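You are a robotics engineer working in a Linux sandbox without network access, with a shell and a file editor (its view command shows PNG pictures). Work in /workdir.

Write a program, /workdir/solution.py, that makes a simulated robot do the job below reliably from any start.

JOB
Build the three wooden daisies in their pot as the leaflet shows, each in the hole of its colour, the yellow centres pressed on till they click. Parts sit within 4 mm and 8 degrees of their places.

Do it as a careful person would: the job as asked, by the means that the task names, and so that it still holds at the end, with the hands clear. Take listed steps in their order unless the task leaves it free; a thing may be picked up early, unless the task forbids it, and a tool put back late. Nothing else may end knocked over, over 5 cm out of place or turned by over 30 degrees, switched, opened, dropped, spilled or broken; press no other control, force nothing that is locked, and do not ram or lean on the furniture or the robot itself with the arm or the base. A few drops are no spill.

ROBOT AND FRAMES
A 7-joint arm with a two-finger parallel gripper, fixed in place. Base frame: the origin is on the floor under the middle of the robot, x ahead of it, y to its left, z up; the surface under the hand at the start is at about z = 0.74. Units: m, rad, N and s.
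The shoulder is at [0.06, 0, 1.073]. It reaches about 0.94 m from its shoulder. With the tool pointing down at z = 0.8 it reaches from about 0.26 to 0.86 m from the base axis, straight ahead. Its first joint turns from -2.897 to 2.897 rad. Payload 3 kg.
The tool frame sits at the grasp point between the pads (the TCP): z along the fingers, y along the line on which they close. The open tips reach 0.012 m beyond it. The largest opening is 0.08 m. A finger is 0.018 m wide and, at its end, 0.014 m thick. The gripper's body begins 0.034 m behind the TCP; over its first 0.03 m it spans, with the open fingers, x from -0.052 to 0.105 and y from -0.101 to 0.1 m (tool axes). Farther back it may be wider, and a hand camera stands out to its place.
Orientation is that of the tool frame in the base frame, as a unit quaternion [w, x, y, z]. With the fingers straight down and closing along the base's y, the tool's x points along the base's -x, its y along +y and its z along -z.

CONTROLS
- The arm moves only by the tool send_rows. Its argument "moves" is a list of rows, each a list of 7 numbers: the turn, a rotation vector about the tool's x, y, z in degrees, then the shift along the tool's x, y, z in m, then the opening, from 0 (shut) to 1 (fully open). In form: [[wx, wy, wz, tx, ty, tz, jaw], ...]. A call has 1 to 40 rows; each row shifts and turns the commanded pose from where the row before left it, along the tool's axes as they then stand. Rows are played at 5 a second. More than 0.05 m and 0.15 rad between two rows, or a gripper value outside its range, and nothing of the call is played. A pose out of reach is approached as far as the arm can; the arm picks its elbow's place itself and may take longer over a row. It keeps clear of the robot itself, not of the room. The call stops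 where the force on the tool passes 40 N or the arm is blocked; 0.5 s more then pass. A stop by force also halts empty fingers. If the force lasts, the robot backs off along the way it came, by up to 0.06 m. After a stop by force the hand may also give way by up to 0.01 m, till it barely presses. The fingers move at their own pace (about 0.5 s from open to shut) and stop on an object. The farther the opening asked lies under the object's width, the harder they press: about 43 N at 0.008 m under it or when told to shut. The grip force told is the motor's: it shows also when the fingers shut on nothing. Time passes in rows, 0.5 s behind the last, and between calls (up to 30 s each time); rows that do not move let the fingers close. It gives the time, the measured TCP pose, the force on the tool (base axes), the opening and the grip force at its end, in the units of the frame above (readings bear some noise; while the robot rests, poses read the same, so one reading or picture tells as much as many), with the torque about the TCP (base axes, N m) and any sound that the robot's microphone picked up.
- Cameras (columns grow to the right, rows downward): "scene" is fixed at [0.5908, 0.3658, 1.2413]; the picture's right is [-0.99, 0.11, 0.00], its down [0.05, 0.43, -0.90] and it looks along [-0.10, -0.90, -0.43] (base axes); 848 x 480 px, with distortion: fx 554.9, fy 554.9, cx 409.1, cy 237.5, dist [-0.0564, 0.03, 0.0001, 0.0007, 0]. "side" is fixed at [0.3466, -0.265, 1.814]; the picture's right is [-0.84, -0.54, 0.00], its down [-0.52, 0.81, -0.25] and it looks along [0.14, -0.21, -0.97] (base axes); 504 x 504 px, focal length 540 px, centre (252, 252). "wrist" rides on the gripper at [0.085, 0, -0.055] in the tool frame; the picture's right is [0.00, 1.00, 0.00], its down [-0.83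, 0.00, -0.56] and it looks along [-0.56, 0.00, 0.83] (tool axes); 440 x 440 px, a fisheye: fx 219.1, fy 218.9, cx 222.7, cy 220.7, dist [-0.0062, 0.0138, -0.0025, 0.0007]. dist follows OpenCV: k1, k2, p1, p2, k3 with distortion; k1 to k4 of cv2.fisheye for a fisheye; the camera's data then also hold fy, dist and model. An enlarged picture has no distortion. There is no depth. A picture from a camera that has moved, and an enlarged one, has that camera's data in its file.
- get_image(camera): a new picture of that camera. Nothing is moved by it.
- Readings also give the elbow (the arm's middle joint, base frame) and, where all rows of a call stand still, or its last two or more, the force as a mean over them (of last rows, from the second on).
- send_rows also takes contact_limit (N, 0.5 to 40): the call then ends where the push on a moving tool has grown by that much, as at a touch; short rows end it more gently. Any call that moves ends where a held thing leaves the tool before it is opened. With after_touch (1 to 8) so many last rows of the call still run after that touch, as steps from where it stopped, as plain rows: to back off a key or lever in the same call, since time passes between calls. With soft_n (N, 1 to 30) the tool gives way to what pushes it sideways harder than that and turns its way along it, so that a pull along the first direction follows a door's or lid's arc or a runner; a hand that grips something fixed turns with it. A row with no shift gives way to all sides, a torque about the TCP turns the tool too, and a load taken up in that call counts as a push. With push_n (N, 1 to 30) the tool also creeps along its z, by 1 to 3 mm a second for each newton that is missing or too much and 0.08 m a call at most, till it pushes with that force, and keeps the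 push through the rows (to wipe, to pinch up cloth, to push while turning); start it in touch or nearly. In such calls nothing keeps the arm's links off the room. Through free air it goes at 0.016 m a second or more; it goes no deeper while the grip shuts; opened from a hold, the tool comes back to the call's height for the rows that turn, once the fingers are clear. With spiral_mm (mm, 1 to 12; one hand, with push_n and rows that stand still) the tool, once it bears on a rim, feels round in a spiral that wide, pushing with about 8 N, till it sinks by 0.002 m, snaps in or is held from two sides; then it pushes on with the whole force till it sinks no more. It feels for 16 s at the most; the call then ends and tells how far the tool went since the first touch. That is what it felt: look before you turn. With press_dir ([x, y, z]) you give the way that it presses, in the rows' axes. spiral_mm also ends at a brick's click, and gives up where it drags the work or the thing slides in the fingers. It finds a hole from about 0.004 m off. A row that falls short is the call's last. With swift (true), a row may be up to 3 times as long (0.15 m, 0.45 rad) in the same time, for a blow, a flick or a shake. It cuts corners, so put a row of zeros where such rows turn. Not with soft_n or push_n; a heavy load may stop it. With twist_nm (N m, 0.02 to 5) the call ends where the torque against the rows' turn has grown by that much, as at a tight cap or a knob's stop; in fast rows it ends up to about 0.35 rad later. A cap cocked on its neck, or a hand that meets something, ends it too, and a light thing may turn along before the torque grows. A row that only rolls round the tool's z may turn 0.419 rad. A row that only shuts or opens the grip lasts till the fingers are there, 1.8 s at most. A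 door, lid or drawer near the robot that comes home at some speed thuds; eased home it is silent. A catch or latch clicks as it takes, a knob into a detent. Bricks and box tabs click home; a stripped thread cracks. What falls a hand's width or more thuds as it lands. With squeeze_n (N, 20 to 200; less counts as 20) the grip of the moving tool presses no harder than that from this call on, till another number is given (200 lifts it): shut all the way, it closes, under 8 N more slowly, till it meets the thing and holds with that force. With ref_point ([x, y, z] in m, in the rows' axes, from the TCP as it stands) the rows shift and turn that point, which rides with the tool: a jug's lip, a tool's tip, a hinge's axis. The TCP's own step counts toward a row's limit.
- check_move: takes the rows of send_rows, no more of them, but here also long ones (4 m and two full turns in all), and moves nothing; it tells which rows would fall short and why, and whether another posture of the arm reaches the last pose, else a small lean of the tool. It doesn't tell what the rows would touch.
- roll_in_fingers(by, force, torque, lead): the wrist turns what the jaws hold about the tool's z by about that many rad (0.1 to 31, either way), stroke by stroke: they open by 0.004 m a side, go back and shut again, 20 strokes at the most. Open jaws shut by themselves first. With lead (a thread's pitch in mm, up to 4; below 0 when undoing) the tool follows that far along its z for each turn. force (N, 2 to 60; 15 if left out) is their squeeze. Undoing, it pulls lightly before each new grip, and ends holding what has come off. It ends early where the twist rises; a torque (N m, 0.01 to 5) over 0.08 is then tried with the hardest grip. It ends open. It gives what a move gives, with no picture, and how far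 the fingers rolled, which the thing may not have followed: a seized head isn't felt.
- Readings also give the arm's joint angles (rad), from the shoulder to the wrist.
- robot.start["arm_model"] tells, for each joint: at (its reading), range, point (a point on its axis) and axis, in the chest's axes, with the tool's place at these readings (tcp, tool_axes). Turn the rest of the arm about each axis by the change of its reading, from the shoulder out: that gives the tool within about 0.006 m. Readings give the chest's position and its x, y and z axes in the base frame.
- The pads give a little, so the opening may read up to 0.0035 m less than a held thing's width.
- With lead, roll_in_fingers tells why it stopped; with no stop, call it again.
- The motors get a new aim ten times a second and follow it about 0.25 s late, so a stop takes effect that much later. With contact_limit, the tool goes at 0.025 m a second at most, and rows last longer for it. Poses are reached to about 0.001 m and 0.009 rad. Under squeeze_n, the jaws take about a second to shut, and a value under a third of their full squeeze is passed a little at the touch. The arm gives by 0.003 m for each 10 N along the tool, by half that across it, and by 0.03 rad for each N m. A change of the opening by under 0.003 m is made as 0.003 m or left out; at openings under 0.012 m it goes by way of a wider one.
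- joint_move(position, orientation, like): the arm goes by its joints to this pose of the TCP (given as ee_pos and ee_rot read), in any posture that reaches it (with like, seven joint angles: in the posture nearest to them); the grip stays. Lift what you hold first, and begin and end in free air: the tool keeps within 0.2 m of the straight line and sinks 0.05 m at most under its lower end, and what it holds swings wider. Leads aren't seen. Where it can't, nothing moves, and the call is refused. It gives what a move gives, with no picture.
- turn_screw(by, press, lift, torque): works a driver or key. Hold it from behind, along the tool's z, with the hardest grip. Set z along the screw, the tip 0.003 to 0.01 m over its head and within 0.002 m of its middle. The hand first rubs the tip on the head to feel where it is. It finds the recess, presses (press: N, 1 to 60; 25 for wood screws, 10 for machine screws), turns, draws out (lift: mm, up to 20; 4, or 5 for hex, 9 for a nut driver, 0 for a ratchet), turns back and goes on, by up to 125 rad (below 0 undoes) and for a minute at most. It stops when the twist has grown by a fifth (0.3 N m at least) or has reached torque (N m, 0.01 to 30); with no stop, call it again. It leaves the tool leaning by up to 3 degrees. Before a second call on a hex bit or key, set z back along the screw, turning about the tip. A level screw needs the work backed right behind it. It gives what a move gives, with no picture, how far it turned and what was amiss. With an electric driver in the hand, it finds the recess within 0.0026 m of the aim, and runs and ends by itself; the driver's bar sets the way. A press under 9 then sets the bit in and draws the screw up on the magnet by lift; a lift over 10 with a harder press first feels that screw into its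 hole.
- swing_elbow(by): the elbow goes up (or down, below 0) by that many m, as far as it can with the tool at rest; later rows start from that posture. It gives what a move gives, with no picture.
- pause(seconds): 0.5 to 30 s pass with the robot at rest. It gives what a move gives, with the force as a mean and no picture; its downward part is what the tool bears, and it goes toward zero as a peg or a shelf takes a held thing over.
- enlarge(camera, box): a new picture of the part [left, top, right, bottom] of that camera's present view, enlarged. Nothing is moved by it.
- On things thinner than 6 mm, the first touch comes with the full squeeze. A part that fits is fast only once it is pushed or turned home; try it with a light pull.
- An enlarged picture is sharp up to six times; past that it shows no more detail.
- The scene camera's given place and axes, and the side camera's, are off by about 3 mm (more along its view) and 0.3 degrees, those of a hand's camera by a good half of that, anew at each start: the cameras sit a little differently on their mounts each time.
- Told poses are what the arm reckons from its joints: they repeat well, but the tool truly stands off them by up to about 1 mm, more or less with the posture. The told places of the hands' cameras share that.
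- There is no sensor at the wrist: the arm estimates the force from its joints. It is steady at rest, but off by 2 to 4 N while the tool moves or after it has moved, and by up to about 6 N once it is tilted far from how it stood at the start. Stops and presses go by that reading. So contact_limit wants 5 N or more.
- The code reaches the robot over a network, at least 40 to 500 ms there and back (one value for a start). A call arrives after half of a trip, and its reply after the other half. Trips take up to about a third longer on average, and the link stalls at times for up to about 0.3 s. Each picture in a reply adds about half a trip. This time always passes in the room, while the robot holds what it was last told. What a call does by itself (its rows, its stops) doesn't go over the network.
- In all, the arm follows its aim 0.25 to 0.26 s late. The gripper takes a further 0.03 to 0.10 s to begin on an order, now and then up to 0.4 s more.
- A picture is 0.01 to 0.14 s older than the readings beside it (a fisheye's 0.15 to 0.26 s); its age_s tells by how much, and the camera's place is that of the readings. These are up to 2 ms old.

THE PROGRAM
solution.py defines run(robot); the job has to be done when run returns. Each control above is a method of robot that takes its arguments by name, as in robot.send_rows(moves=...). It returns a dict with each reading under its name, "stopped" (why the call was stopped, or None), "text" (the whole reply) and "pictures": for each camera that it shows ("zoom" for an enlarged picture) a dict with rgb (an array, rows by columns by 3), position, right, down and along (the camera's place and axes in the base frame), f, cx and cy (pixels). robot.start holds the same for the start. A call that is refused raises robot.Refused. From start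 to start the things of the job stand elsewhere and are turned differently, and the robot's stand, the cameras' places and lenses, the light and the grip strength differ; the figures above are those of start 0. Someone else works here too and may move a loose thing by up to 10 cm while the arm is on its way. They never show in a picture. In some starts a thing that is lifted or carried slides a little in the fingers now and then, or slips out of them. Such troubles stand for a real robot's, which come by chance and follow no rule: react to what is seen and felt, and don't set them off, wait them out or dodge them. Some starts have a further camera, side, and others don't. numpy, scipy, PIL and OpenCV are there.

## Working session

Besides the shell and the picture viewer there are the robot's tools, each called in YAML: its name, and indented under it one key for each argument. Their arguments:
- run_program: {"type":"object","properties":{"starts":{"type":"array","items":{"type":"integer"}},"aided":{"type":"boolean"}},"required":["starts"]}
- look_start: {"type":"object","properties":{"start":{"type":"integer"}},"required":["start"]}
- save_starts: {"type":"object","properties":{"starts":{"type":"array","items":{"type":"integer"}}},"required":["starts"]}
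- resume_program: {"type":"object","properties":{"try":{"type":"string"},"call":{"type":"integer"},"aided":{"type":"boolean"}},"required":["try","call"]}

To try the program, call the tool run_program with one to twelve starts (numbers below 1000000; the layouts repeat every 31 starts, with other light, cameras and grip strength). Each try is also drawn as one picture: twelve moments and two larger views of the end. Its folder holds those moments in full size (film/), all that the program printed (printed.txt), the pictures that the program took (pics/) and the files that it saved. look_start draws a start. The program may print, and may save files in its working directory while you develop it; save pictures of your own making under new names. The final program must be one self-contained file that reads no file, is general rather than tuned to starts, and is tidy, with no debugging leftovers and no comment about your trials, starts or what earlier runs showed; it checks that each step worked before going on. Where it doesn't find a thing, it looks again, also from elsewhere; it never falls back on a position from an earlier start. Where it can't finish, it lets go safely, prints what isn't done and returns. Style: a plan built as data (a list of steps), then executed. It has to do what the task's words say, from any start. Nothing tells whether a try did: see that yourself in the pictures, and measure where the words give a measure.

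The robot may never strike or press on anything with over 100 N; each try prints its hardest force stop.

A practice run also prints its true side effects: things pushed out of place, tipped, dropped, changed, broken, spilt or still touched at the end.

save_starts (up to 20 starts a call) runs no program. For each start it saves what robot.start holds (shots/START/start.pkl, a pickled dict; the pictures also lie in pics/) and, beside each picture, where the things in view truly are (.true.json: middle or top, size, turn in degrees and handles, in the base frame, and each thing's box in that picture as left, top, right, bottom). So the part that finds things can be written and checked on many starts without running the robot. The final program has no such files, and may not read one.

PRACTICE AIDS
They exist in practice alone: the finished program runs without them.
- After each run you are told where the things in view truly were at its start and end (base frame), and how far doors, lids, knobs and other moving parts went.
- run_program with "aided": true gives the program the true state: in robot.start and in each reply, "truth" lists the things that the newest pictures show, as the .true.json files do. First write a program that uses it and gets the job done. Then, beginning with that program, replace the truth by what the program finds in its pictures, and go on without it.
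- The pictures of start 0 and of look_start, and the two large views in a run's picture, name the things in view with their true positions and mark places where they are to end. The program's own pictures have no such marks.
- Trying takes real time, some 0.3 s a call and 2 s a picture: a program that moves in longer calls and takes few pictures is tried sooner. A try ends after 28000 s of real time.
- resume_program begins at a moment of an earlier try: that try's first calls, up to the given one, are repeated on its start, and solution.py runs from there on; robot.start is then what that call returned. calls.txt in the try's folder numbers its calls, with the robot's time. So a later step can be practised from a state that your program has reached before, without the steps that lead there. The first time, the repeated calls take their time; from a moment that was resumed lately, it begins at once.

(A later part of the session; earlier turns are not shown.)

```bash
cd /workdir && cat dev/p4_robot.py
```

```text
# ---------------------------------------------------------------- the hand

SQUEEZE = 36
TOUCH = 6


class Mishap(Exception):
    """A step did not go as planned; it may be tried again."""


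class Hand:
    """Moves the tool, keeps its readings and takes the hand camera's pictures."""

    def __init__(self, robot):
        self.robot, self.chain = robot, Chain(robot.start)
        self.lens = robot.start['pictures']['wrist']
        self.read(robot.start)
        self.aim, self.jaw = self.tool, self.opening
        self.mount = inverse(self.tool) @ camera_pose(self.lens)
        self.mount_error, self.balance = np.zeros(3), np.ones(3)
        self.clicks = 0

    def read(self, reply):
        w, x, y, z = reply['ee_rot']
        self.tool = pose(reply['ee_pos'], Rotation.from_quat([x, y, z, w]).as_matrix())
        self.angles, self.opening = np.array(reply['joint angles']), reply['opening']
        self.force = np.array(reply['ft_force'])

    def follow(self, poses, **options):
        """Go through the poses, one a row; gives the reason if the robot stopped."""
        rows = []
        for T in poses:
            rows.append([*(turn_between(self.aim, T) / DEG).tolist(),
                         *apply(inverse(self.aim), T[:3, 3]).tolist(),
                         float(np.clip(self.jaw / FULL_OPENING, 0, 1))])
            self.aim = T
        stopped = None
        while rows and not stopped:
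            reply = self.robot.send_rows(moves=rows[:40], **options)
            self.read(reply)
            self.clicks += any(word in str(reply.get('heard')) for word in ('snap', 'click'))
            rows, stopped = rows[40:], reply['stopped']
        if stopped:
            self.aim = self.tool
        return stopped

    def go(self, legs):
        """Go along a route through free air."""
        poses = [T for leg in legs if leg for T in leg[2:-1:3] + [leg[-1]] * 2]
        stopped = self.follow(poses)
        if not stopped and np.linalg.norm(self.tool[:3, 3] - self.aim[:3, 3]) > 5 * MM:
            self.aim, stopped = self.tool, 'it fell short'
        if stopped:
            raise Mishap(f'the arm stopped on its way: {stopped}')

    def step(self, change, stride=0.02, **options):
        """Shift and turn the tool by a small pose change given in its own frame."""
        swing = turn_between(np.eye(4), change)
        count = int(max(np.linalg.norm(change[:3, 3]) / stride, np.linalg.norm(swing) / 0.06)) + 1
        return self.follow([self.aim @ pose(change[:3, 3] * t, turn(swing * t))
                            for t in np.arange(1, count + 1) / count], **options)

    def shift(self, by, stride=0.02, **options):
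        return self.step(pose(by @ self.aim[:3, :3]), stride, **options)

    def feel(self, goal, stride=4 * MM, limit=TOUCH):
        """Go to a nearby pose, but stop at a touch."""
        return self.step(inverse(self.tool) @ goal, stride, contact_limit=limit)

    def settle(self, goal, pivot, within):
        """Correct the pose until a point that rides with the tool is right, seen from above."""
        for _ in range(8):
            miss = apply(goal, pivot) - apply(self.tool, pivot)
            if np.hypot(*miss[:2]) < within and abs(miss[2]) < 1 * MM:
                return
            stopped = self.shift(0.75 * miss)
            if stopped:
                raise Mishap(f'the arm stopped: {stopped}')

    def grip(self, opening):
        self.jaw = opening
        self.follow([self.aim], squeeze_n=SQUEEZE)

    def lift_elbow(self):
        self.read(self.robot.swing_elbow(by=0.2))
        self.aim = self.tool

    def view(self, picture):
        tool = camera_pose(picture) @ inverse(self.mount)
        camera = tool @ shifted(self.mount, self.mount_error)
        return View(picture, camera, tool, self.opening, self.balance)

    def overview(self):
        return self.view(self.robot.get_image(camera='wrist')['pictures']['wrist'])

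    def close_up(self, point, radius):
        """An enlarged view of a ball in the room; None if that lies outside the picture."""
        whole = View(self.lens, self.tool @ shifted(self.mount, self.mount_error))
        pixel, size = whole.project(point), np.array(whole.rgb.shape[1::-1])
        off = np.linalg.norm(pixel - size / 2) / self.lens['f']
        if off > 50 * DEG:
            return None
        spread = min(np.arctan(radius / np.linalg.norm(point - whole.eye)), (72 * DEG - off) / 1.4)
        half = int(max(self.lens['f'] * spread, 34))
        corner = np.clip(pixel.round().astype(int) - half, 0, size - 2 * half)
        reply = self.robot.enlarge(camera='wrist', box=[*corner.tolist(), *(corner + 2 * half).tolist()])
        return self.view(reply['pictures']['zoom'])

    def measure_mount(self):
        """Find how far the camera sits off its told place from the open fingertips."""
        views = [self.close_up(apply(self.tool, (5 * MM, side * 47 * MM, 3 * MM)), 16 * MM)
                 for side in (1, -1)]
        tool = views[0].tool
        for view in views:
            view.hand = []
        T, score = fit(OPEN_FINGERTIPS, tool, views, (3, 3, 3, 0, 0, 0), reach=4 * MM)
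        if score > 0.45:
            self.mount_error = self.mount_error - apply(inverse(tool), T[:3, 3])
        return score > 0.45


# ---------------------------------------------------------------- the things on the table

@dataclass(eq=False)
class Part:
    kind: Kind
    pose: np.ndarray
    daisy: str = None       # the colour of the daisy that it is built into

    def middle(self):
        return apply(self.pose, self.kind.middle)


@dataclass(eq=False)
class Patch:
    """A patch of colour in a picture, laid on a level plane."""
    colour: str
    middle: np.ndarray
    area: float
    length: float
    direction: float
    eye: np.ndarray
    view: View = None

    def at_height(self, z):
        return self.eye + (self.middle - self.eye) * (z - self.eye[2]) / (self.middle[2] - self.eye[2])

    def kinds(self):
        """The parts that could make such a patch."""
        if self.colour in ('blue', 'pink', 'white') and self.area < max(0.3 * self.length ** 2, 3e-4):
            return []
        return [kind for kind in KINDS.values() if kind.colour == self.colour
                and 0.8 * kind.radius < self.length < 2.6 * kind.radius + 0.015]


@dataclass
class Scene:
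    """Where everything is thought to be."""
    pot: np.ndarray = None
    board: np.ndarray = None
    leaflet: np.ndarray = None
    parts: list = field(default_factory=list)

    def solids(self, but=()):
        if self.board is None:
            return [(TABLE, pose((0, 0, TABLE_Z + 0.2)))]
        things = [(POT.bulk, self.pot), (BOARD.bulk, self.board)]
        things += [] if self.leaflet is None else [(LEAFLET.bulk + [WALL], self.leaflet)]
        things += [(part.kind.bulk, part.pose) for part in self.parts if part not in but]
        return [(piece, T) for pieces, T in things for piece in pieces]

    def screens(self, but=()):
        """The solids that can hide a part."""
        return [(piece, T) for piece, T in self.solids(but) if piece not in (TABLE, PLATE)]

    def coloured(self, but=()):
        """The solids that show in the colours of the parts."""
        return [(piece, T) for piece, T in self.solids(but) if piece not in BOARD.bulk]

    def on_board(self, points, border=0.0):
        flat = apply(inverse(self.board), points)[..., :2]
        return (np.abs(flat) < PLATE.high[:2] - border).all(-1)

    def floor(self, point):
        return self.board[2, 3] - (0 if self.on_board(point) else BOARD_THICKNESS)

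    def loose(self, kind=None):
        return [part for part in self.parts if part.daisy is None and kind in (None, part.kind)]

    def stack(self, daisy):
        return [part for part in self.parts if part.daisy == daisy]

    def seat(self, kind, daisy):
        """The pose in which a part belongs, on what the daisy has so far."""
        stack, spin = self.stack(daisy), spin_of(self.pot)
        if kind.is_stem:
            return upright(apply(self.pot, [*HOLES[daisy] * MM, -HOLE_DEPTH]), spin)
        stem = stack[0]
        if kind.name == 'leaf sleeve':
            height, spin = HOLE_DEPTH, spin + LEAF_SPINS[daisy]
        else:
            height = stem.kind.neck + sum(part.kind.height for part in stack[2:])
        axes = stem.pose[:3, :3] @ turn((spin - spin_of(stem.pose)) * UP)
        return pose(apply(stem.pose, height * UP), axes)


def patches(view, colours, middle, half, scene=None, known=(), grain=1.5 * MM):
    """The patches of these colours on a level square, but for those that known solids explain."""
    steps = np.arange(-half, half, grain)
    points = middle + np.stack([*np.meshgrid(steps, steps), np.zeros((len(steps),) * 2)], -1)
    pixels = view.project(points)
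    seen, found = view.inside(pixels), []
    for colour in colours:
        mask = seen & (sample(view.likeness(colour), pixels) > 0.5)
        if colour == 'white':
            brightness, board = sample(view.rgb.max(2), pixels), seen & scene.on_board(points)
            mask &= brightness > 1.4 * (np.percentile(brightness[board], 40) if board.any() else 0)
        mask[mask] = ~view.hidden(view.eye + 1.3 * (points[mask] - view.eye), known, slack=-4 * MM)
        joined = cv2.dilate(mask.astype(np.uint8), np.ones((3, 3), np.uint8))
        count, labels = cv2.connectedComponents(joined)
        for label in range(1, count):
            spots = points[mask & (labels == label)]
            if len(spots) * grain ** 2 > (9 * MM) ** 2:
                direction = bearing(np.linalg.eigh(np.cov(spots[:, :2].T))[1][:, 1])
                found.append(Patch(colour, spots.mean(0), len(spots) * grain ** 2,
                                   np.ptp(spots @ level(direction)), direction, view.eye))
    return found


def pot_guesses(view):
    """Poses of the pot from pink and blue patches that lie as its rings do."""
    top = np.array([*(view.eye + 0.2 * unit(view.camera[:3, 2] * [1, 1, 0]))[:2],
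                    TABLE_Z + BOARD_THICKNESS + POT_HEIGHT])
    rings = [patch for patch in patches(view, ('pink', 'blue'), top, 0.55)
             if patch.length < 42 * MM]
    pink, blue = (np.array([*HOLES[colour], 0]) * MM for colour in ('pink', 'blue'))
    guesses = []
    for a, b in itertools.permutations(rings, 2):
        misfit = abs(np.linalg.norm(b.middle - a.middle) - np.linalg.norm(blue - pink))
        if (a.colour, b.colour) == ('pink', 'blue') and misfit < 10 * MM:
            spin = bearing(b.middle - a.middle) - bearing(blue - pink)
            place = (a.middle + b.middle - turn(spin * UP) @ (pink + blue)) / 2
            guesses.append((misfit + 0.3 * abs(a.length + b.length - 50 * MM), upright(place, spin)))
    return [T for _, T in sorted(guesses, key=lambda guess: guess[0])]


def tidy(kind, T):
    """The same pose of a round part, with its y axis level."""
    if kind.order:
        return T
    y = unit(np.cross(UP, T[:3, 2]) + 1e-3 * np.array([0, 1, 0]))
    x = unit(np.cross(y, T[:3, 2]))
    return pose(T[:3, 3], np.array([x, np.cross(T[:3, 2], x), T[:3, 2]]).T)


def resting_axes(kind, direction):
    """The ways in which a part may lie, as rounds of rotations: the usual ones come first."""
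    def leaning(lean, headings, spins):
        return [turn(heading * UP) @ turn([0, lean * DEG, 0]) @ turn(spin * UP)
                for heading in headings for spin in spins]

    around = np.linspace(0, 2 * np.pi, 8, endpoint=False)
    if kind.is_stem:
        return [leaning(90, (direction, direction + np.pi), [0])]
    if kind.name == 'yellow centre':
        return [leaning(0, [0], [0]) + leaning(97, around, [0]) + leaning(180, [0], [0])]
    if kind.name == 'leaf sleeve':
        return [leaning(0, [0], direction + np.array([0, -30, 30, -60, 60, 90]) * DEG),
                leaning(90, around + direction, [np.pi / 2]) + leaning(25, around, around[:4])
                + leaning(180, [0], around[:4])]
    spins = np.arange(3) * 2 * np.pi / kind.order / 3
    return [leaning(0, [0], spins), leaning(24, around, spins) + leaning(180, [0], spins)]


def visible_share(kind, T, view, screens):
    points = apply(T, kind.skin)
    return np.mean(view.inside(view.project(points)) & ~view.hidden(points, screens, 1.5 * MM))


def refit(kind, T, views, scene, screens, doubt=3.0):
    """A loose part's pose, which is set on its support if it stands upright."""
    T, score = fit(kind, T, views, (doubt, doubt, 2, 4, 4, 6), doubt * MM, screens)
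    for support in scene.floor(T[:3, 3]) + np.array([0, RAIL_HEIGHT]):
        if lean_of(T) < (5 if kind.order else 10) * DEG and abs(T[2, 3] - support) < 3 * MM:
            stands = upright((*T[:2, 3], support), spin_of(T))
            return fit(kind, stands, views, (2, 2, 0.4, 0, 0, 4), 2.5 * MM, screens)
    return T, score


def identify(sightings, scene, screens):
    """The part that best explains the patches seen at one place, or None."""
    sightings = sorted(sightings, key=lambda patch: -patch.area)
    first, views = sightings[0], [patch.view for patch in sightings]
    floor, best = scene.floor(first.middle), (0.0, None, None)
    for round_ in range(2):
        for kind in first.kinds():
            for axes in (resting_axes(kind, first.direction) + [[]])[round_]:
                mass = kind.neck / 2 * UP if kind.is_stem else kind.middle
                height = floor + (axes @ mass)[2] - (kind.corners @ axes[2]).min()
                place = first.at_height(height + 0.2 * (height - floor))
                guess = pose((*place[:2], height) - axes @ mass, axes)
                T, score = fit(kind, guess, views[:2], (6, 6, 4, 9, 9, 12), 6 * MM, screens, most=110)
                shown = max(visible_share(kind, T, view, screens) for view in views[:2])
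                if T[:3, 2] @ axes[:, 2] > np.cos((20 if kind.order else 40) * DEG):
                    best = max(best, (score * min(1, shown / 0.6), kind, T), key=lambda entry: entry[0])
        if best[0] > 0.55:
            break
    score, kind, T = best
    if score > 0.28:
        T, score = refit(kind, T, views, scene, screens)
    return Part(kind, tidy(kind, T)) if score > 0.36 else None
```

```bash
cd /workdir && cat dev/p5_look.py
```

```text
# ---------------------------------------------------------------- looking for things

class Lookout:
    """Carries the camera about the table and keeps the scene up to date."""

    def __init__(self, robot):
        self.hand, self.scene = Hand(robot), Scene()
        self.load = None        # the kind of part in the fingers
        self.hold = None        # its pose in the tool's frame
        self.last_seen = None   # where a part was last, before it went missing

    def skin(self):
        load = () if self.load is None else apply(self.hold, self.load.skin)
        return hand_skin(max(self.hand.opening, self.hand.jaw), load)

    def way_to(self, goal):
        hand = self.hand
        return route(hand.chain, Room(self.scene.solids()), hand.angles, hand.aim, goal,
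                     self.skin())

    def travel(self, goal):
        legs = self.way_to(goal)
        if legs is None:
            raise Mishap('there is no clear way')
        self.hand.go(legs)

    def look_at(self, point, distance, side=0.0):
        """Turn the camera on a point, from the robot's side or so far round from there."""
        hand, room = self.hand, Room(self.scene.solids())
        heading = bearing(point - hand.chain.shoulder) + side
        for farther, tilt in itertools.product((0, 0.06, 0.12), (-15, 0, 15)):
            axes = tool_axes(heading, tilt * DEG)
            eye = point - (distance + farther) * axes @ hand.mount[:3, 2]
            goal = pose(eye - axes @ hand.mount[:3, 3], axes)
            cost = awkwardness(hand.chain, room, goal, FULL_OPENING, 0.0)
            legs = self.way_to(goal) if cost is not None and cost < 0.8 else None
            if legs:
                hand.go(legs)
                return True
        return False

    def find_pot(self):
        """Find the pot roughly: from where the hand is, else from other places."""
        hand, start = self.hand, self.hand.tool[:3, 3].copy()
        for sweep in (None, 0.0, 0.5, -0.5, 1.0, -1.0, 1.5, -1.5):
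            if sweep is not None:
                point = 0.68 * level(bearing(start) + sweep) + TABLE_Z * UP
                if not self.look_at(point, 0.45):
                    continue
            overview = hand.overview()
            for guess in pot_guesses(overview)[:5]:
                view = hand.close_up(guess[:3, 3], 0.085)
                if view is not None:
                    T, score = fit(POT, guess, [view], (8, 8, 2, 0, 0, 8), 8 * MM)
                    if score > 0.45:
                        return T, overview
        raise Mishap('the pot is not to be seen')

    def survey(self):
        """Measure the camera, the pot, the board, the leaflet and the stems; then find the rest."""
        hand, scene = self.hand, self.scene
        hand.grip(FULL_OPENING)
        pot, overview = self.find_pot()
        scene.pot, scene.board = pot, pot @ inverse(POT_ON_BOARD)
        hand.balance = hand.balance * self.white_balance(overview)
        overviews, of_pot, of_seats, measured = [], [], [[] for _ in RACK_SEATS], False
        for x in (0.15, -0.07, -0.3):
            if self.look_at(apply(scene.board, (x, 0.03, 0)), 0.4):
                measured = measured or hand.measure_mount()
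                overviews.append(hand.overview())
                of_pot.append(hand.close_up(pot[:3, 3], 0.08))
                for seat, views in zip(RACK_SEATS, of_seats):
                    if x < 0:
                        views.append(hand.close_up(apply(scene.board, seat + 0.085 * UP), 0.085))
        scene.pot, score = fit(POT, pot, of_pot, (5, 5, 4, 0, 0, 4), 5 * MM)
        if score < 0.35 or not measured:
            raise Mishap('the pot and the fingertips could not be measured')
        guess = scene.pot @ inverse(POT_ON_BOARD)
        scene.board = fit(BOARD, guess, overviews, (3, 3, 0, 0, 0, 1), 6 * MM,
                          [(POT.bulk[0], scene.pot)])[0]
        self.find_stems(of_seats)
        self.find_leaflet(overviews)
        self.search_table()

    def white_balance(self, overview):
        """Gains for red, green and blue that give the board its bluish grey."""
        spots = [(x, y, 0) for x in np.arange(-0.39, 0.4, 0.02) for y in np.arange(-0.15, 0.16, 0.02)]
        points = apply(self.scene.board, spots)
        pixels = overview.project(points)
        pixels = pixels[overview.inside(pixels) & ~overview.hidden(points, self.scene.screens(), -0.005)]
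        gains = np.array([0.93, 0.97, 1.1]) / np.median(sample(overview.rgb, pixels[None])[0], 0)
        return gains / gains.mean()

    def find_stems(self, of_seats):
        scene, stems = self.scene, [kind for kind in KINDS.values() if kind.is_stem]
        scene.parts = []
        fits = [{kind: fit(kind, upright(apply(scene.board, seat)), [v for v in views if v],
                           (2, 2, 0.5, 1.5, 1.5, 0), 5 * MM, scene.screens(), pivot=np.zeros(3))
                 for kind in stems} for seat, views in zip(RACK_SEATS, of_seats)]
        order = max(itertools.permutations(stems),
                    key=lambda kinds: sum(found[kind][1] for found, kind in zip(fits, kinds)))
        scene.parts = [Part(kind, found[kind][0]) for found, kind in zip(fits, order)
                       if found[kind][1] > 0.3]

    def find_leaflet(self, overviews):
        scene = self.scene
        fits = [fit(LEAFLET, scene.board @ pose((x, 0.187, -BOARD_THICKNESS)), overviews,
                    (15, 15, 0, 0, 0, 2), 15 * MM, scene.screens(), pivot=np.zeros(3))
                for x in np.arange(-0.15, 0.16, 0.025)]
        scene.leaflet = max(fits, key=lambda entry: entry[1])[0]

    def missing(self):
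        have = [part.kind.name for part in self.scene.parts]
        wanted = [step.part for step in PLAN if step.action == 'mount']
        return {name for name in wanted if have.count(name) < wanted.count(name)}

    def search_table(self):
        """Look over the whole table, and again from elsewhere while a part is missing."""
        for places, distance, side in ((((-0.3, -0.03), (0, 0.02), (0.27, 0.04)), 0.36, 0.0),
                                       (((0.35, 0), (0.1, 0.1), (-0.2, 0.1), (-0.35, -0.1)), 0.3, 0.7),
                                       (((-0.4, -0.25), (-0.1, -0.25), (0.3, -0.2), (0.4, 0.1),
                                         (0, 0.1), (-0.35, 0.12)), 0.3, -0.7)):
            self.search([(apply(self.scene.board, (x, y, 0)), distance, side) for x, y in places],
                        apply(self.scene.board, (0, -0.05, 0)), 0.62)
            if not self.missing():
                return

    def search_near(self, point):
        point = np.array([*point[:2], self.scene.floor(point)])
        self.search([(point, 0.27, side) for side in (-0.6, 0.6)], point, 0.22)

    def search(self, lookouts, middle, half):
        """Add the parts seen in a square from these lookouts, and drop those that have left."""
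        hand, scene, groups = self.hand, self.scene, []
        middle = np.array([*middle[:2], scene.board[2, 3] + 8 * MM])
        for lookout in lookouts:
            if lookout and not self.look_at(*lookout):
                continue
            overview = hand.overview()
            scene.parts = [part for part in scene.parts if not self.has_left(part, overview)]
            colours = {KINDS[name].colour for name in self.missing()} | set(HUES)
            for patch in patches(overview, sorted(colours), middle, half, scene, scene.coloured()):
                x, y, _ = apply(inverse(scene.board), patch.middle)
                group = next((group for group in groups if group[0].colour == patch.colour and
                              np.linalg.norm(group[0].middle - patch.middle) < 0.022), [])
                if (patch.kinds() and len(group) < 3 and abs(x) < 0.58 and -0.45 < y < 0.33
                        and unit(patch.middle - overview.eye)[2] < -0.55):
                    patch.view = hand.close_up(patch.middle, max(0.04, patch.length - 0.02))
                if patch.view is not None:
                    groups += [] if group else [group]
                    group.append(patch)
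        for group in sorted(groups, key=lambda group: -sum(patch.area for patch in group)):
            if not hidden(group[0].eye, group[0].middle[None], scene.coloured(), 0.0)[0]:
                part = identify(group, scene, scene.screens())
                if part is not None:
                    scene.parts = [other for other in scene.parts if other.daisy or
                                   np.linalg.norm(other.middle() - part.middle()) > 0.012] + [part]

    def has_left(self, part, overview):
        """Whether a loose part ought to show in a view, and nothing of its colour does."""
        if part.daisy or part.kind.colour == 'white':
            return False
        points = apply(part.pose, part.kind.middle + 0.7 * (part.kind.skin - part.kind.middle))
        pixels = overview.project(points)
        shown = overview.inside(pixels, 30) & ~overview.hidden(points, self.scene.screens([part]), -3 * MM)
        return (shown.mean() > 0.7 and np.linalg.norm(part.middle() - overview.eye) < 0.45
                and sample(overview.likeness(part.kind.colour), pixels[None, shown]).mean() < 0.1)
```

```bash
cd /workdir && cat dev/p6_job.py; cat dev/dbg.py; cat dev/build.sh
```

```text
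# ---------------------------------------------------------------- building

TRIES = 6
DETOUR_COST = 3.0
RELEASE_PLAY = 4 * MM
CENTRE_FREE_DEPTH = 7 * MM


@dataclass(eq=False)
class Choice:
    """A part and a grasp; with a spot, the part is first set down there to be taken anew."""
    cost: float
    part: Part
    grasp: Grasp
    spot: np.ndarray = None


def hover_height(kind, T, tool):
    """How far over a grasp the fingertips are clear of the part."""
    return max(apply(T, kind.corners)[:, 2].max() - tool[2, 3] + 26 * MM, 30 * MM)


def travel_on_stem(kind, hold, scene, daisy):
    """Heights of a part's foot over its seat: where it meets its mate, where it enters
    the close fit, and where the fingers let go of it."""
    if kind.is_stem:
        return HOLE_DEPTH, HOLE_DEPTH, 0.0
    stem = scene.stack(daisy)[0]
    seat = apply(inverse(stem.pose), scene.seat(kind, daisy)[:3, 3])[2]
    top = stem.kind.height - seat
    if kind.name == 'leaf sleeve':
        return top, stem.kind.neck - seat, top - inverse(hold)[2, 3] - 28 * MM
    return top, top, top - CENTRE_FREE_DEPTH if kind.name == 'yellow centre' else 0.0


class Builder(Lookout):
    """Picks parts up and builds them in."""

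    # choosing

    def best_placing(self, kind, hold, daisy, scene):
        """The cost of building in a part that is held so, and its turn on its seat; or None."""
        room, seat = Room(scene.solids()), scene.seat(kind, daisy)
        meet, _, release = travel_on_stem(kind, hold, scene, daisy)
        found = []
        for spin in kind.spins():
            tool = seat @ upright(release * UP, spin) @ inverse(hold)
            cost = awkwardness(self.hand.chain, room, tool, kind.width + 2 * RELEASE_PLAY,
                               max(meet - release + 20 * MM, 45 * MM))
            found += [] if cost is None else [(cost, spin)]
        return min(found, default=None)

    def best_setting_down(self, kind, hold, near, scene):
        """The cost of setting a held part on a free spot of the board, and its pose there; or None."""
        room = Room([(piece, T) for piece, T in scene.screens()])
        spots = [apply(scene.board, (x, y, 0)) for x in np.arange(-0.34, 0.35, 0.04)
                 for y in (-0.125, -0.09)]
        free = [room.gaps((spot + 10 * MM * UP)[None], 0.0, 0.1).min() for spot in spots]
        order = np.argsort([0.05 * np.linalg.norm(spot - near) - gap for spot, gap in zip(spots, free)])
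        room, found = Room(scene.solids()), []
        tips = (0,) if kind.is_stem else (0, -10, 10) if kind.order == 2 else (0, -13, 13, -26, 26)
        for spot in (spots[i] for i in order[:6] if free[i] > kind.radius + 25 * MM):
            for tip, heading in itertools.product(tips, np.arange(0, 360, 30) * DEG):
                axes = turn(heading * UP) @ turn(hold[1, :3] * tip * DEG)
                T = pose(spot + (0.3 * MM - (kind.corners @ axes[2]).min()) * UP, axes)
                tool = T @ inverse(hold)
                if tool[2, 2] < -np.cos(STEEPEST_LEAN):
                    cost = awkwardness(self.hand.chain, room, tool, kind.width + 2 * RELEASE_PLAY, 0.04)
                    found += [] if cost is None else [(cost + (tip / 25) ** 2, T)]
            if found and not kind.is_stem:
                return min(found, key=lambda entry: entry[0])
        return None

    def reachable_grasps(self, part, scene):
        """The grasps that the robot can come down to, each with what that costs."""
        others, everything = Room(scene.solids([part])), Room([(p, part.pose) for p in part.kind.bulk])
        for grasp in grasps(part.kind, part.pose, scene.floor(part.middle())):
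            tool = part.pose @ inverse(grasp.hold)
            if everything.gaps(apply(tool, PALM_SKIN), 2 * MM).min() > 0:
                cost = awkwardness(self.hand.chain, others, tool, grasp.opening,
                                   hover_height(part.kind, part.pose, tool))
                if cost is not None:
                    yield grasp, grasp.cost + cost

    def choices(self, part, daisy):
        """The ways to get a part to a daisy, or without a daisy to a free spot; the best first."""
        kind, scene, found, ends = part.kind, self.scene, [], {}
        rest = replace(scene, parts=[other for other in scene.parts if other is not part])
        reachable = sorted(self.reachable_grasps(part, scene), key=lambda entry: entry[1])
        for detour in (False, True) if daisy else (True,):
            for grasp, cost in reachable:
                cost += DETOUR_COST if detour else (grasp.tilt / (35 * DEG)) ** 2
                if len(found) > 3 and cost > sorted(choice.cost for choice in found)[3] - 0.5:
                    continue
                skew = wrap(bearing(grasp.hold[1, :2]), np.pi) if kind.order == 2 else 0
                key = detour, *np.round([grasp.tilt, skew, 200 * grasp.hold[2, 3]], 1)
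                if key not in ends:
                    ends[key] = (self.best_setting_down(kind, grasp.hold, part.middle(), rest) if detour
                                 else self.best_placing(kind, grasp.hold, daisy, rest))
                if ends[key] is not None:
                    end_cost, end = ends[key]
                    found.append(Choice(cost + end_cost, part, grasp, detour or None))
        return sorted(found, key=lambda choice: choice.cost)

    # picking up and setting down

    def come_over(self, choices):
        """Bring the open fingers over the first choice that has a clear way, and give that."""
        hand = self.hand
        for choice in choices[:8]:
            tool = choice.part.pose @ inverse(choice.grasp.hold)
            hand.grip(choice.grasp.opening)
            legs = self.way_to(shifted(tool, hover_height(choice.part.kind, choice.part.pose, tool) * UP))
            if legs:
                hand.go(legs)
                return choice
        raise Mishap('no grasp can be reached')

    def look_again(self, part):
        """Measure a loose part from close by; it may have been moved since it was seen."""
        scene, kind = self.scene, part.kind
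        view = self.hand.close_up(part.middle(), kind.radius + 8 * MM)
        screens = scene.screens([part])
        if kind.is_stem and lean_of(part.pose) < 10 * DEG:
            T, score = fit(kind, part.pose, [view], (1, 1, 0.5, 0.6, 0.6, 0), 3 * MM, screens, pivot=np.zeros(3))
        else:
            T, score = refit(kind, part.pose, [view], scene, screens)
        if score < 0.3 or np.linalg.norm(apply(T, kind.middle) - part.middle()) > 6 * MM:
            scene.parts.remove(part)
            self.last_seen = part.middle()
            raise Mishap(f'the {kind.name} is not where it was')
        part.pose = T

    def pick(self, choice):
        hand, scene, part, kind = self.hand, self.scene, choice.part, choice.part.kind
        self.look_again(part)
        known = list(scene.parts)
        self.search([None], part.middle(), 0.1)
        if scene.parts != known:
            raise Mishap(f'things have moved near the {kind.name}')
        tool = part.pose @ inverse(choice.grasp.hold)
        stopped = hand.feel(shifted(tool, 4 * MM * UP), stride=5 * MM)
        if not stopped:
            hand.settle(shifted(tool, 4 * MM * UP), PAD_Z * UP, 0.5 * MM)
            stopped = hand.feel(tool)
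        scene.parts.remove(part)
        self.last_seen = part.middle()
        if stopped and hand.tool[2, 3] > tool[2, 3] + 2.5 * MM:
            raise Mishap(f'the fingers touched something over the {kind.name}')
        hand.grip(0.0)
        self.load, self.hold = kind, inverse(hand.tool) @ part.pose
        self.hold = shifted(self.hold, -apply(self.hold, kind.grip_span.mean() * UP) * [0, 1, 0])
        if not self.holding():
            raise Mishap(f'the fingers did not close on the {kind.name}')
        stopped = hand.shift(32 * MM * UP, stride=6 * MM)
        if stopped:
            raise Mishap(f'lifting the {kind.name}: {stopped}')
        self.measure_hold()

    def holding(self):
        return -4.5 * MM < self.hand.opening - self.load.width < 3 * MM and self.hand.opening > 3 * MM

    def measure_hold(self):
        """Find the held part in the fingers; it may have slid."""
        hand, kind = self.hand, self.load
        if not self.holding():
            raise Mishap(f'the {kind.name} has left the fingers')
        view = hand.close_up(apply(hand.tool @ self.hold, kind.middle), 0.9 * kind.radius + 10 * MM)
        leeway = (1.2, 1.2, 1.2, 1, 3, 3) if kind.order else (1, 1, 1.5, 1, 2, 1)
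        hold, score = fit(kind, self.hold, [view], leeway, 3 * MM, held=True, pivot=kind.grip_span.mean() * UP)
        if score < 0.3:
            raise Mishap(f'the {kind.name} does not show in the fingers')
        self.hold = hold

    def let_go(self):
        """Open the fingers and draw them up; gives the pose in which the part was left."""
        hand, kind = self.hand, self.load
        T, self.load = hand.tool @ self.hold, None
        self.last_seen = apply(T, kind.middle)
        hand.grip(min(kind.width + 2 * RELEASE_PLAY, FULL_OPENING))
        hand.shift(hover_height(kind, T, hand.tool) * UP, stride=8 * MM)
        return T

    def set_down(self):
        """Put the held part on a free spot of the board."""
        hand, scene, kind = self.hand, self.scene, self.load
        best = self.best_setting_down(kind, self.hold, hand.tool[:3, 3], scene)
        if best is None:
            raise Mishap(f'there is no free spot for the {kind.name}')
        tool = best[1] @ inverse(self.hold)
        self.travel(shifted(tool, 20 * MM * UP))
        hand.feel(tool)
        T = self.let_go()
        part = Part(kind, upright((*T[:2, 3], scene.board[2, 3]), spin_of(T)))
        scene.parts.append(part)
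        self.look_again(part)

    def fetch(self, kind, daisy):
        """Take a part of a kind in a grasp that will also do at its daisy."""
        for _ in range(3):
            if not self.scene.loose(kind) and self.last_seen is not None:
                self.search_near(self.last_seen)
            if not self.scene.loose(kind):
                self.search_table()
            choices = [choice for part in self.scene.loose(kind) for choice in self.choices(part, daisy)]
            choice = self.come_over(sorted(choices, key=lambda choice: choice.cost))
            self.pick(choice)
            if not choice.spot:
                return
            self.set_down()
        raise Mishap(f'no grasp of the {kind.name} will do')

    # building in

    def mate_view(self, kind, daisy):
        """A view of the hole or the stem that the held part goes to."""
        hand, scene = self.hand, self.scene
        meet = travel_on_stem(kind, self.hold, scene, daisy)[0]
        view = hand.close_up(apply(scene.seat(kind, daisy), (meet - 12 * MM * (not kind.is_stem)) * UP), 0.03)
        if view is not None:
            view.hand += [(piece, view.tool @ self.hold) for piece in kind.bulk]
        return view

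    def measure_mate(self, kind, daisy, views):
        scene = self.scene
        if kind.is_stem:
            pot, score = fit(POT, scene.pot, views, (2, 2, 1, 0, 0, 0.3), 3 * MM, scene.screens())
            if score < 0.3:
                raise Mishap('the hole does not show')
            scene.pot = pot
        else:
            stem = scene.stack(daisy)[0]
            stem.pose, score = fit(stem.kind, stem.pose, views, (1.2, 1.2, 0.7, 0.4, 0.4, 0), 3 * MM,
                                   scene.screens([stem]), pivot=stem.kind.height * UP)

    def thread(self, daisy):
        """Put the held stem into its hole, or the held part on its stem."""
        hand, scene, kind = self.hand, self.scene, self.load
        best = self.best_placing(kind, self.hold, daisy, scene)
        if best is None:
            self.set_down()
            raise Mishap(f'the {kind.name} has to be taken another way')

        def tool_at(height):
            return scene.seat(kind, daisy) @ upright(height * UP, best[1]) @ inverse(self.hold)

        meet, enter, release = travel_on_stem(kind, self.hold, scene, daisy)
        over, views = tool_at(meet + 16 * MM), []
        room = Room(scene.solids())
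        asides = [shifted(over, 15 * MM * UP + side * over[:3, 1]) for side in (0.05, -0.05, 0.03, -0.03)]
        costs = [awkwardness(hand.chain, room, T, hand.opening, 0.0) for T in asides]
        for _, k in sorted((cost + k // 2, k) for k, cost in enumerate(costs) if cost is not None):
            legs = self.way_to(asides[k])
            if legs:
                hand.go(legs)
                views.append(self.mate_view(kind, daisy))
                break
        self.travel(over)
        self.measure_mate(kind, daisy, [view for view in views + [self.mate_view(kind, daisy)] if view])
        self.measure_hold()

        foot = self.hold[:3, 3]
        stopped = None
        for height in sorted({meet, enter}, reverse=True):
            stopped = stopped or hand.feel(tool_at(height + 3 * MM))
            if not stopped:
                hand.settle(tool_at(height + 3 * MM), foot, (0.25 if height == enter else 0.6) * MM)
        stopped = stopped or hand.feel(tool_at(release - 1 * MM), stride=3 * MM)
        reached = apply(inverse(scene.seat(kind, daisy)), apply(hand.tool, foot))
        print(f'  reached {reached / MM} of {release / MM:.1f}')
        if not self.holding():
            raise Mishap(f'the {kind.name} has left the fingers')
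        if reached[2] > enter - 4 * MM:
            raise Mishap(f'the {kind.name} did not go in')
        self.let_go()

    def confirm(self, kind, daisy):
        """Look whether a part sits on its seat, and if so count it as built in."""
        scene = self.scene
        seat = scene.seat(kind, daisy)
        view = self.hand.close_up(apply(seat, kind.middle), kind.radius + 8 * MM)
        if kind.is_stem:
            T, score = fit(kind, seat, [view], (0.5, 0.5, 1, 0.7, 0.7, 0), 3 * MM, scene.screens(), pivot=HOLE_DEPTH * UP)
        else:
            T, score = fit(kind, seat, [view], (1, 1, 2, 1, 1, 6), 4 * MM, scene.screens())
        if score < 0.25:
            raise Mishap(f'the {kind.name} does not show on its seat')
        scene.parts.append(Part(kind, T, daisy))

    def mount(self, name, daisy):
        kind = KINDS[name]
        if self.load is None:
            self.fetch(kind, daisy)
        self.thread(daisy)
        self.confirm(kind, daisy)

    def press(self, name, daisy):
        """Press a centre home with the shut fingertips."""
        hand, scene = self.hand, self.scene
        centre = scene.stack(daisy)[-1]
        room = Room(scene.solids([centre]))
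        top = apply(centre.pose, centre.kind.height * UP)
        poses = [pose(top - TIP_Z * axes[:, 2], axes) for tilt in (0, -8, 8)
                 for axes in (tool_axes(heading, tilt * DEG) for heading in np.arange(0, 360, 15) * DEG)]
        costs = [awkwardness(hand.chain, room, shifted(T, -4 * MM * UP), 0.0, 0.03) for T in poses]
        ranked = sorted((cost + 40 * (1 + T[2, 2]) + 0.2 * np.linalg.norm(turn_between(hand.tool, T)), k)
                        for k, (T, cost) in enumerate(zip(poses, costs)) if cost is not None)
        if not ranked:
            raise Mishap('the centre cannot be pressed')
        tool = poses[ranked[0][1]]
        hand.grip(0.0)
        self.travel(shifted(tool, 15 * MM * UP))
        hand.feel(shifted(tool, 3 * MM * UP))
        hand.settle(shifted(tool, 3 * MM * UP), TIP_Z * UP, 0.4 * MM)
        clicks, rest = hand.clicks, hand.force[2]
        for _ in range(10):
            stopped = hand.shift(-3 * MM * UP, stride=1.01 * MM)
            print(f'  press {hand.tool[:3, 3] / MM} {hand.force} {hand.clicks - clicks}')
            if stopped or hand.clicks > clicks or hand.force[2] - rest > 33:
                break
        hand.follow(straight(hand.aim, tool[:3, 3] + 25 * MM * UP - hand.aim[:3, 3], 6 * MM))
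        if hand.clicks == clicks:
            raise Mishap('the centre did not click')

    def make_room(self):
        """Move the parts that could not be taken once the daisies stand."""
        scene = self.scene
        later = replace(scene, parts=[part for part in scene.parts if not part.kind.is_stem])
        for step in PLAN:
            if step.action == 'mount' and step.part.startswith(('large', 'leaf')) or 'stem' in str(step.part):
                kind = KINDS[step.part]
                later.parts.append(Part(kind, later.seat(kind, step.daisy), step.daisy))
        for part in later.loose():
            if next(self.reachable_grasps(part, later), None) is None:
                choices = self.choices(part, None)
                if choices:
                    self.pick(self.come_over(choices))
                    self.set_down()

    def withdraw(self):
        if not self.look_at(self.scene.pot[:3, 3], 0.38):
            raise Mishap('there is no clear way up')

    def recover(self):
        """Back off after a mishap, and forget a load that is gone."""
        hand = self.hand
        if self.load is not None and not self.holding():
            self.last_seen, self.load = hand.tool[:3, 3], None
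            hand.grip(min(hand.opening + 12 * MM, FULL_OPENING))
        hand.shift(30 * MM * UP, stride=8 * MM)


# ---------------------------------------------------------------- the job

@dataclass(frozen=True)
class Step:
    action: str
    part: str = None
    daisy: str = None

    def __str__(self):
        words = self.action.replace('_', ' ')
        return f'{words} the {self.part} of the {self.daisy} daisy' if self.part else words


DAISIES = ('blue', 'pink', 'white')
PLAN = [
    Step('survey'),
    Step('make_room'),
    *(Step('mount', f'{daisy} stem', daisy) for daisy in DAISIES),
    *(Step('mount', 'leaf sleeve', daisy) for daisy in DAISIES),
    *(Step('mount', f'large {daisy} bloom', daisy) for daisy in DAISIES),
    Step('mount', 'small white bloom', 'pink'),
    Step('mount', 'small pink bloom', 'white'),
    *(Step(action, 'yellow centre', daisy) for daisy in DAISIES for action in ('mount', 'press')),
    Step('withdraw'),
]


def carry_out(builder, step):
    arguments = (step.part, step.daisy) if step.part else ()
    for _ in range(TRIES):
        try:
            getattr(builder, step.action)(*arguments)
            return True
        except Mishap as mishap:
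            print(f'{step}: {mishap}')
            builder.recover()
    return False


def run(robot):
    builder = Builder(robot)
    for done, step in enumerate(PLAN):
        if not carry_out(builder, step):
            print('Not done:', '; '.join(map(str, PLAN[done:])))
            return
    print('The three daisies are built.')


# ======== practice logging (not part of the final program)
import os, sys, time, pickle
np.set_printoptions(precision=2,suppress=True,linewidth=190)
_LOG=open('log.txt','w'); _T0=time.time(); _N=[0]; _TRUTH={}; _CALLS=[0]
def log(*a): print(f'[{time.time()-_T0:5.0f} c{_CALLS[0]}]',*a,file=_LOG,flush=True)
_print=print
def print(*a,**k):
    if 'file' in k or not str(a[0]).startswith('  '): _print(*a,**k)
    if 'file' not in k: log('PRINT',*a)
def ps(T): return f"{np.round(T[:3,3]*1000,1)} lean {lean_of(T)/DEG:.1f} spin {spin_of(T)/DEG:.1f}"
def pt(T):
    h,l=heading_and_lean(T); return f"{np.round(T[:3,3]*1000,1)} head {h/DEG:.0f} tilt {-l[1]/DEG:.0f} roll {l[0]/DEG:.0f}"
def overlay(shape,T,view,screens=(),held=False):
    im=np.ascontiguousarray(np.clip(view.rgb,0,255).astype(np.uint8)[:,:,::-1])
    W=view.tool@T if held else T
    ch,outer=outline(shape,W,view,screens,200)
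    for (u,v),o in zip(view.project(apply(W,shape.edges[ch,0])),outer):
        cv2.circle(im,(int(u*16),int(v*16)),11,(0,0,255) if o else (0,255,255),-1,cv2.LINE_AA,4)
    return im
def _name(shape): return getattr(shape,'name',None) or [k for k,v in globals().items() if v is shape][0]
def _near(name,p):
    n={'yellow centre':'daisy centre','blue stem':'short stem','pink stem':'medium stem','white stem':'long stem'}.get(name,name)
    c=[t for t in _TRUTH.get('all',[]) if t['name']==n]
    if not c: return ''
    t=min(c,key=lambda t:np.linalg.norm(t['centre']-p)); return f"err {(p-t['centre'])*1000} (true yaw {t['yaw']} tilt {t['tilt']})"
_fit=fit
def fit(shape,guess,views,leeway,reach=4*MM,screens=(),held=False,pivot=None,most=260):
    T,s=_fit(shape,guess,views,leeway,reach,screens,held,pivot,most)
    who=sys._getframe(1).f_code.co_name
    if most>=200 and who not in ('find_leaflet','<listcomp>','<dictcomp>'):
        _N[0]+=1; name=_name(shape); W=views[-1].tool@T if held and views else T
        log(f'  fit#{_N[0]} {who} {name}{" held" if held else ""} n={len(views)} score {s:.2f} {ps(T) if not held else T[:3,3]*1000} moved {(T[:3,3]-guess[:3,3])*1000} {turn_between(guess,T)/DEG}',_near(name,apply(W,shape.middle)))
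        os.makedirs('fits',exist_ok=True)
        if views: cv2.imwrite(f'fits/{_N[0]:03d}.jpg',np.hstack([overlay(shape,T,v,screens,held) for v in views]))
    return T,s
class _Robot:
    def __init__(s,r): s._r=r; s.start=r.start; s.Refused=r.Refused
    def __getattr__(s,n):
        f=getattr(s._r,n)
        def g(**k):
            _CALLS[0]+=1
            try: r=f(**k)
            except Exception as e: log('REFUSED',n,e); raise
            if r.get('truth') is not None:
                seen=r['truth']; _TRUTH['all']=seen+[t for t in _TRUTH.get('all',[]) if not any(u['name']==t['name'] and (np.linalg.norm(np.subtract(u['centre'],t['centre']))<.02 or t['name'] not in('daisy centre','leaf sleeve')) for u in seen)]
            if n=='send_rows':
                o={a:b for a,b in k.items() if a!='moves'}
                if o or r['stopped'] or r.get('heard') or len(k['moves'])>3: log(f'    rows {len(k["moves"])} {o} ->',np.array(r['ee_pos'])*1000,'F',r['ft_force'],'open',r['opening'],r['finger_force'],'q',np.array(r['joint angles']),(r['stopped'] or '')[:150],r.get('heard') or '')
            return r
        return g
_identify=identify
def identify(sightings,scene,screens):
    t=time.time(); p=_identify(sightings,scene,screens); f=sightings[0]
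    log('identify',f.colour,len(sightings),'at',apply(inverse(scene.board),f.middle)*1000,f'area {f.area*1e6:.0f} len {f.length*1000:.0f} ->',p and p.kind.name,f'{time.time()-t:.1f}s')
    if p is None: _N[0]+=1; log(f'  pic#{_N[0]}'); cv2.imwrite(f'fits/{_N[0]:03d}.jpg',np.hstack([np.clip(s.view.rgb,0,255).astype(np.uint8)[:,:,::-1] for s in sightings]))
    return p
_route=route
def route(chain,room,angles,start,goal,skin):
    t=time.time(); legs=_route(chain,room,angles,start,goal,skin)
    log('  route to',pt(goal),legs and [len(l) for l in legs],f'{time.time()-t:.1f}s'); return legs
_choices=Builder.choices
def _ch(self,part,daisy):
    t=time.time(); c=_choices(self,part,daisy)
    log(' choices',part.kind.name,apply(inverse(self.scene.board),part.middle())*1000,len(c),[(round(x.cost,1),round(x.grasp.tilt/DEG),bool(x.spot)) for x in c[:4]],f'{time.time()-t:.1f}s'); return c
Builder.choices=_ch
_carry=carry_out
def carry_out(builder,step):
    log('=== STEP',step); r=_carry(builder,step); sc=builder.scene
    if step.action=='survey' and r: pickle.dump(dict(pot=sc.pot,board=sc.board,leaflet=sc.leaflet,parts=[(p.kind.name,p.pose) for p in sc.parts]),open('scene.pkl','wb'))
    return r
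_run=run
def run(robot):
    try: _run(_Robot(robot))
    except Exception:
        import traceback; log(traceback.format_exc()); raise
#!/bin/bash
# usage: dev/build.sh [dbg] [extra file]
cd /workdir; cat dev/p[0-9]*.py $2 > solution.py; [ "$1" = dbg ] && cat dev/dbg.py >> solution.py; python3 -c "import ast;ast.parse(open('solution.py').read())"; wc -l solution.py
```

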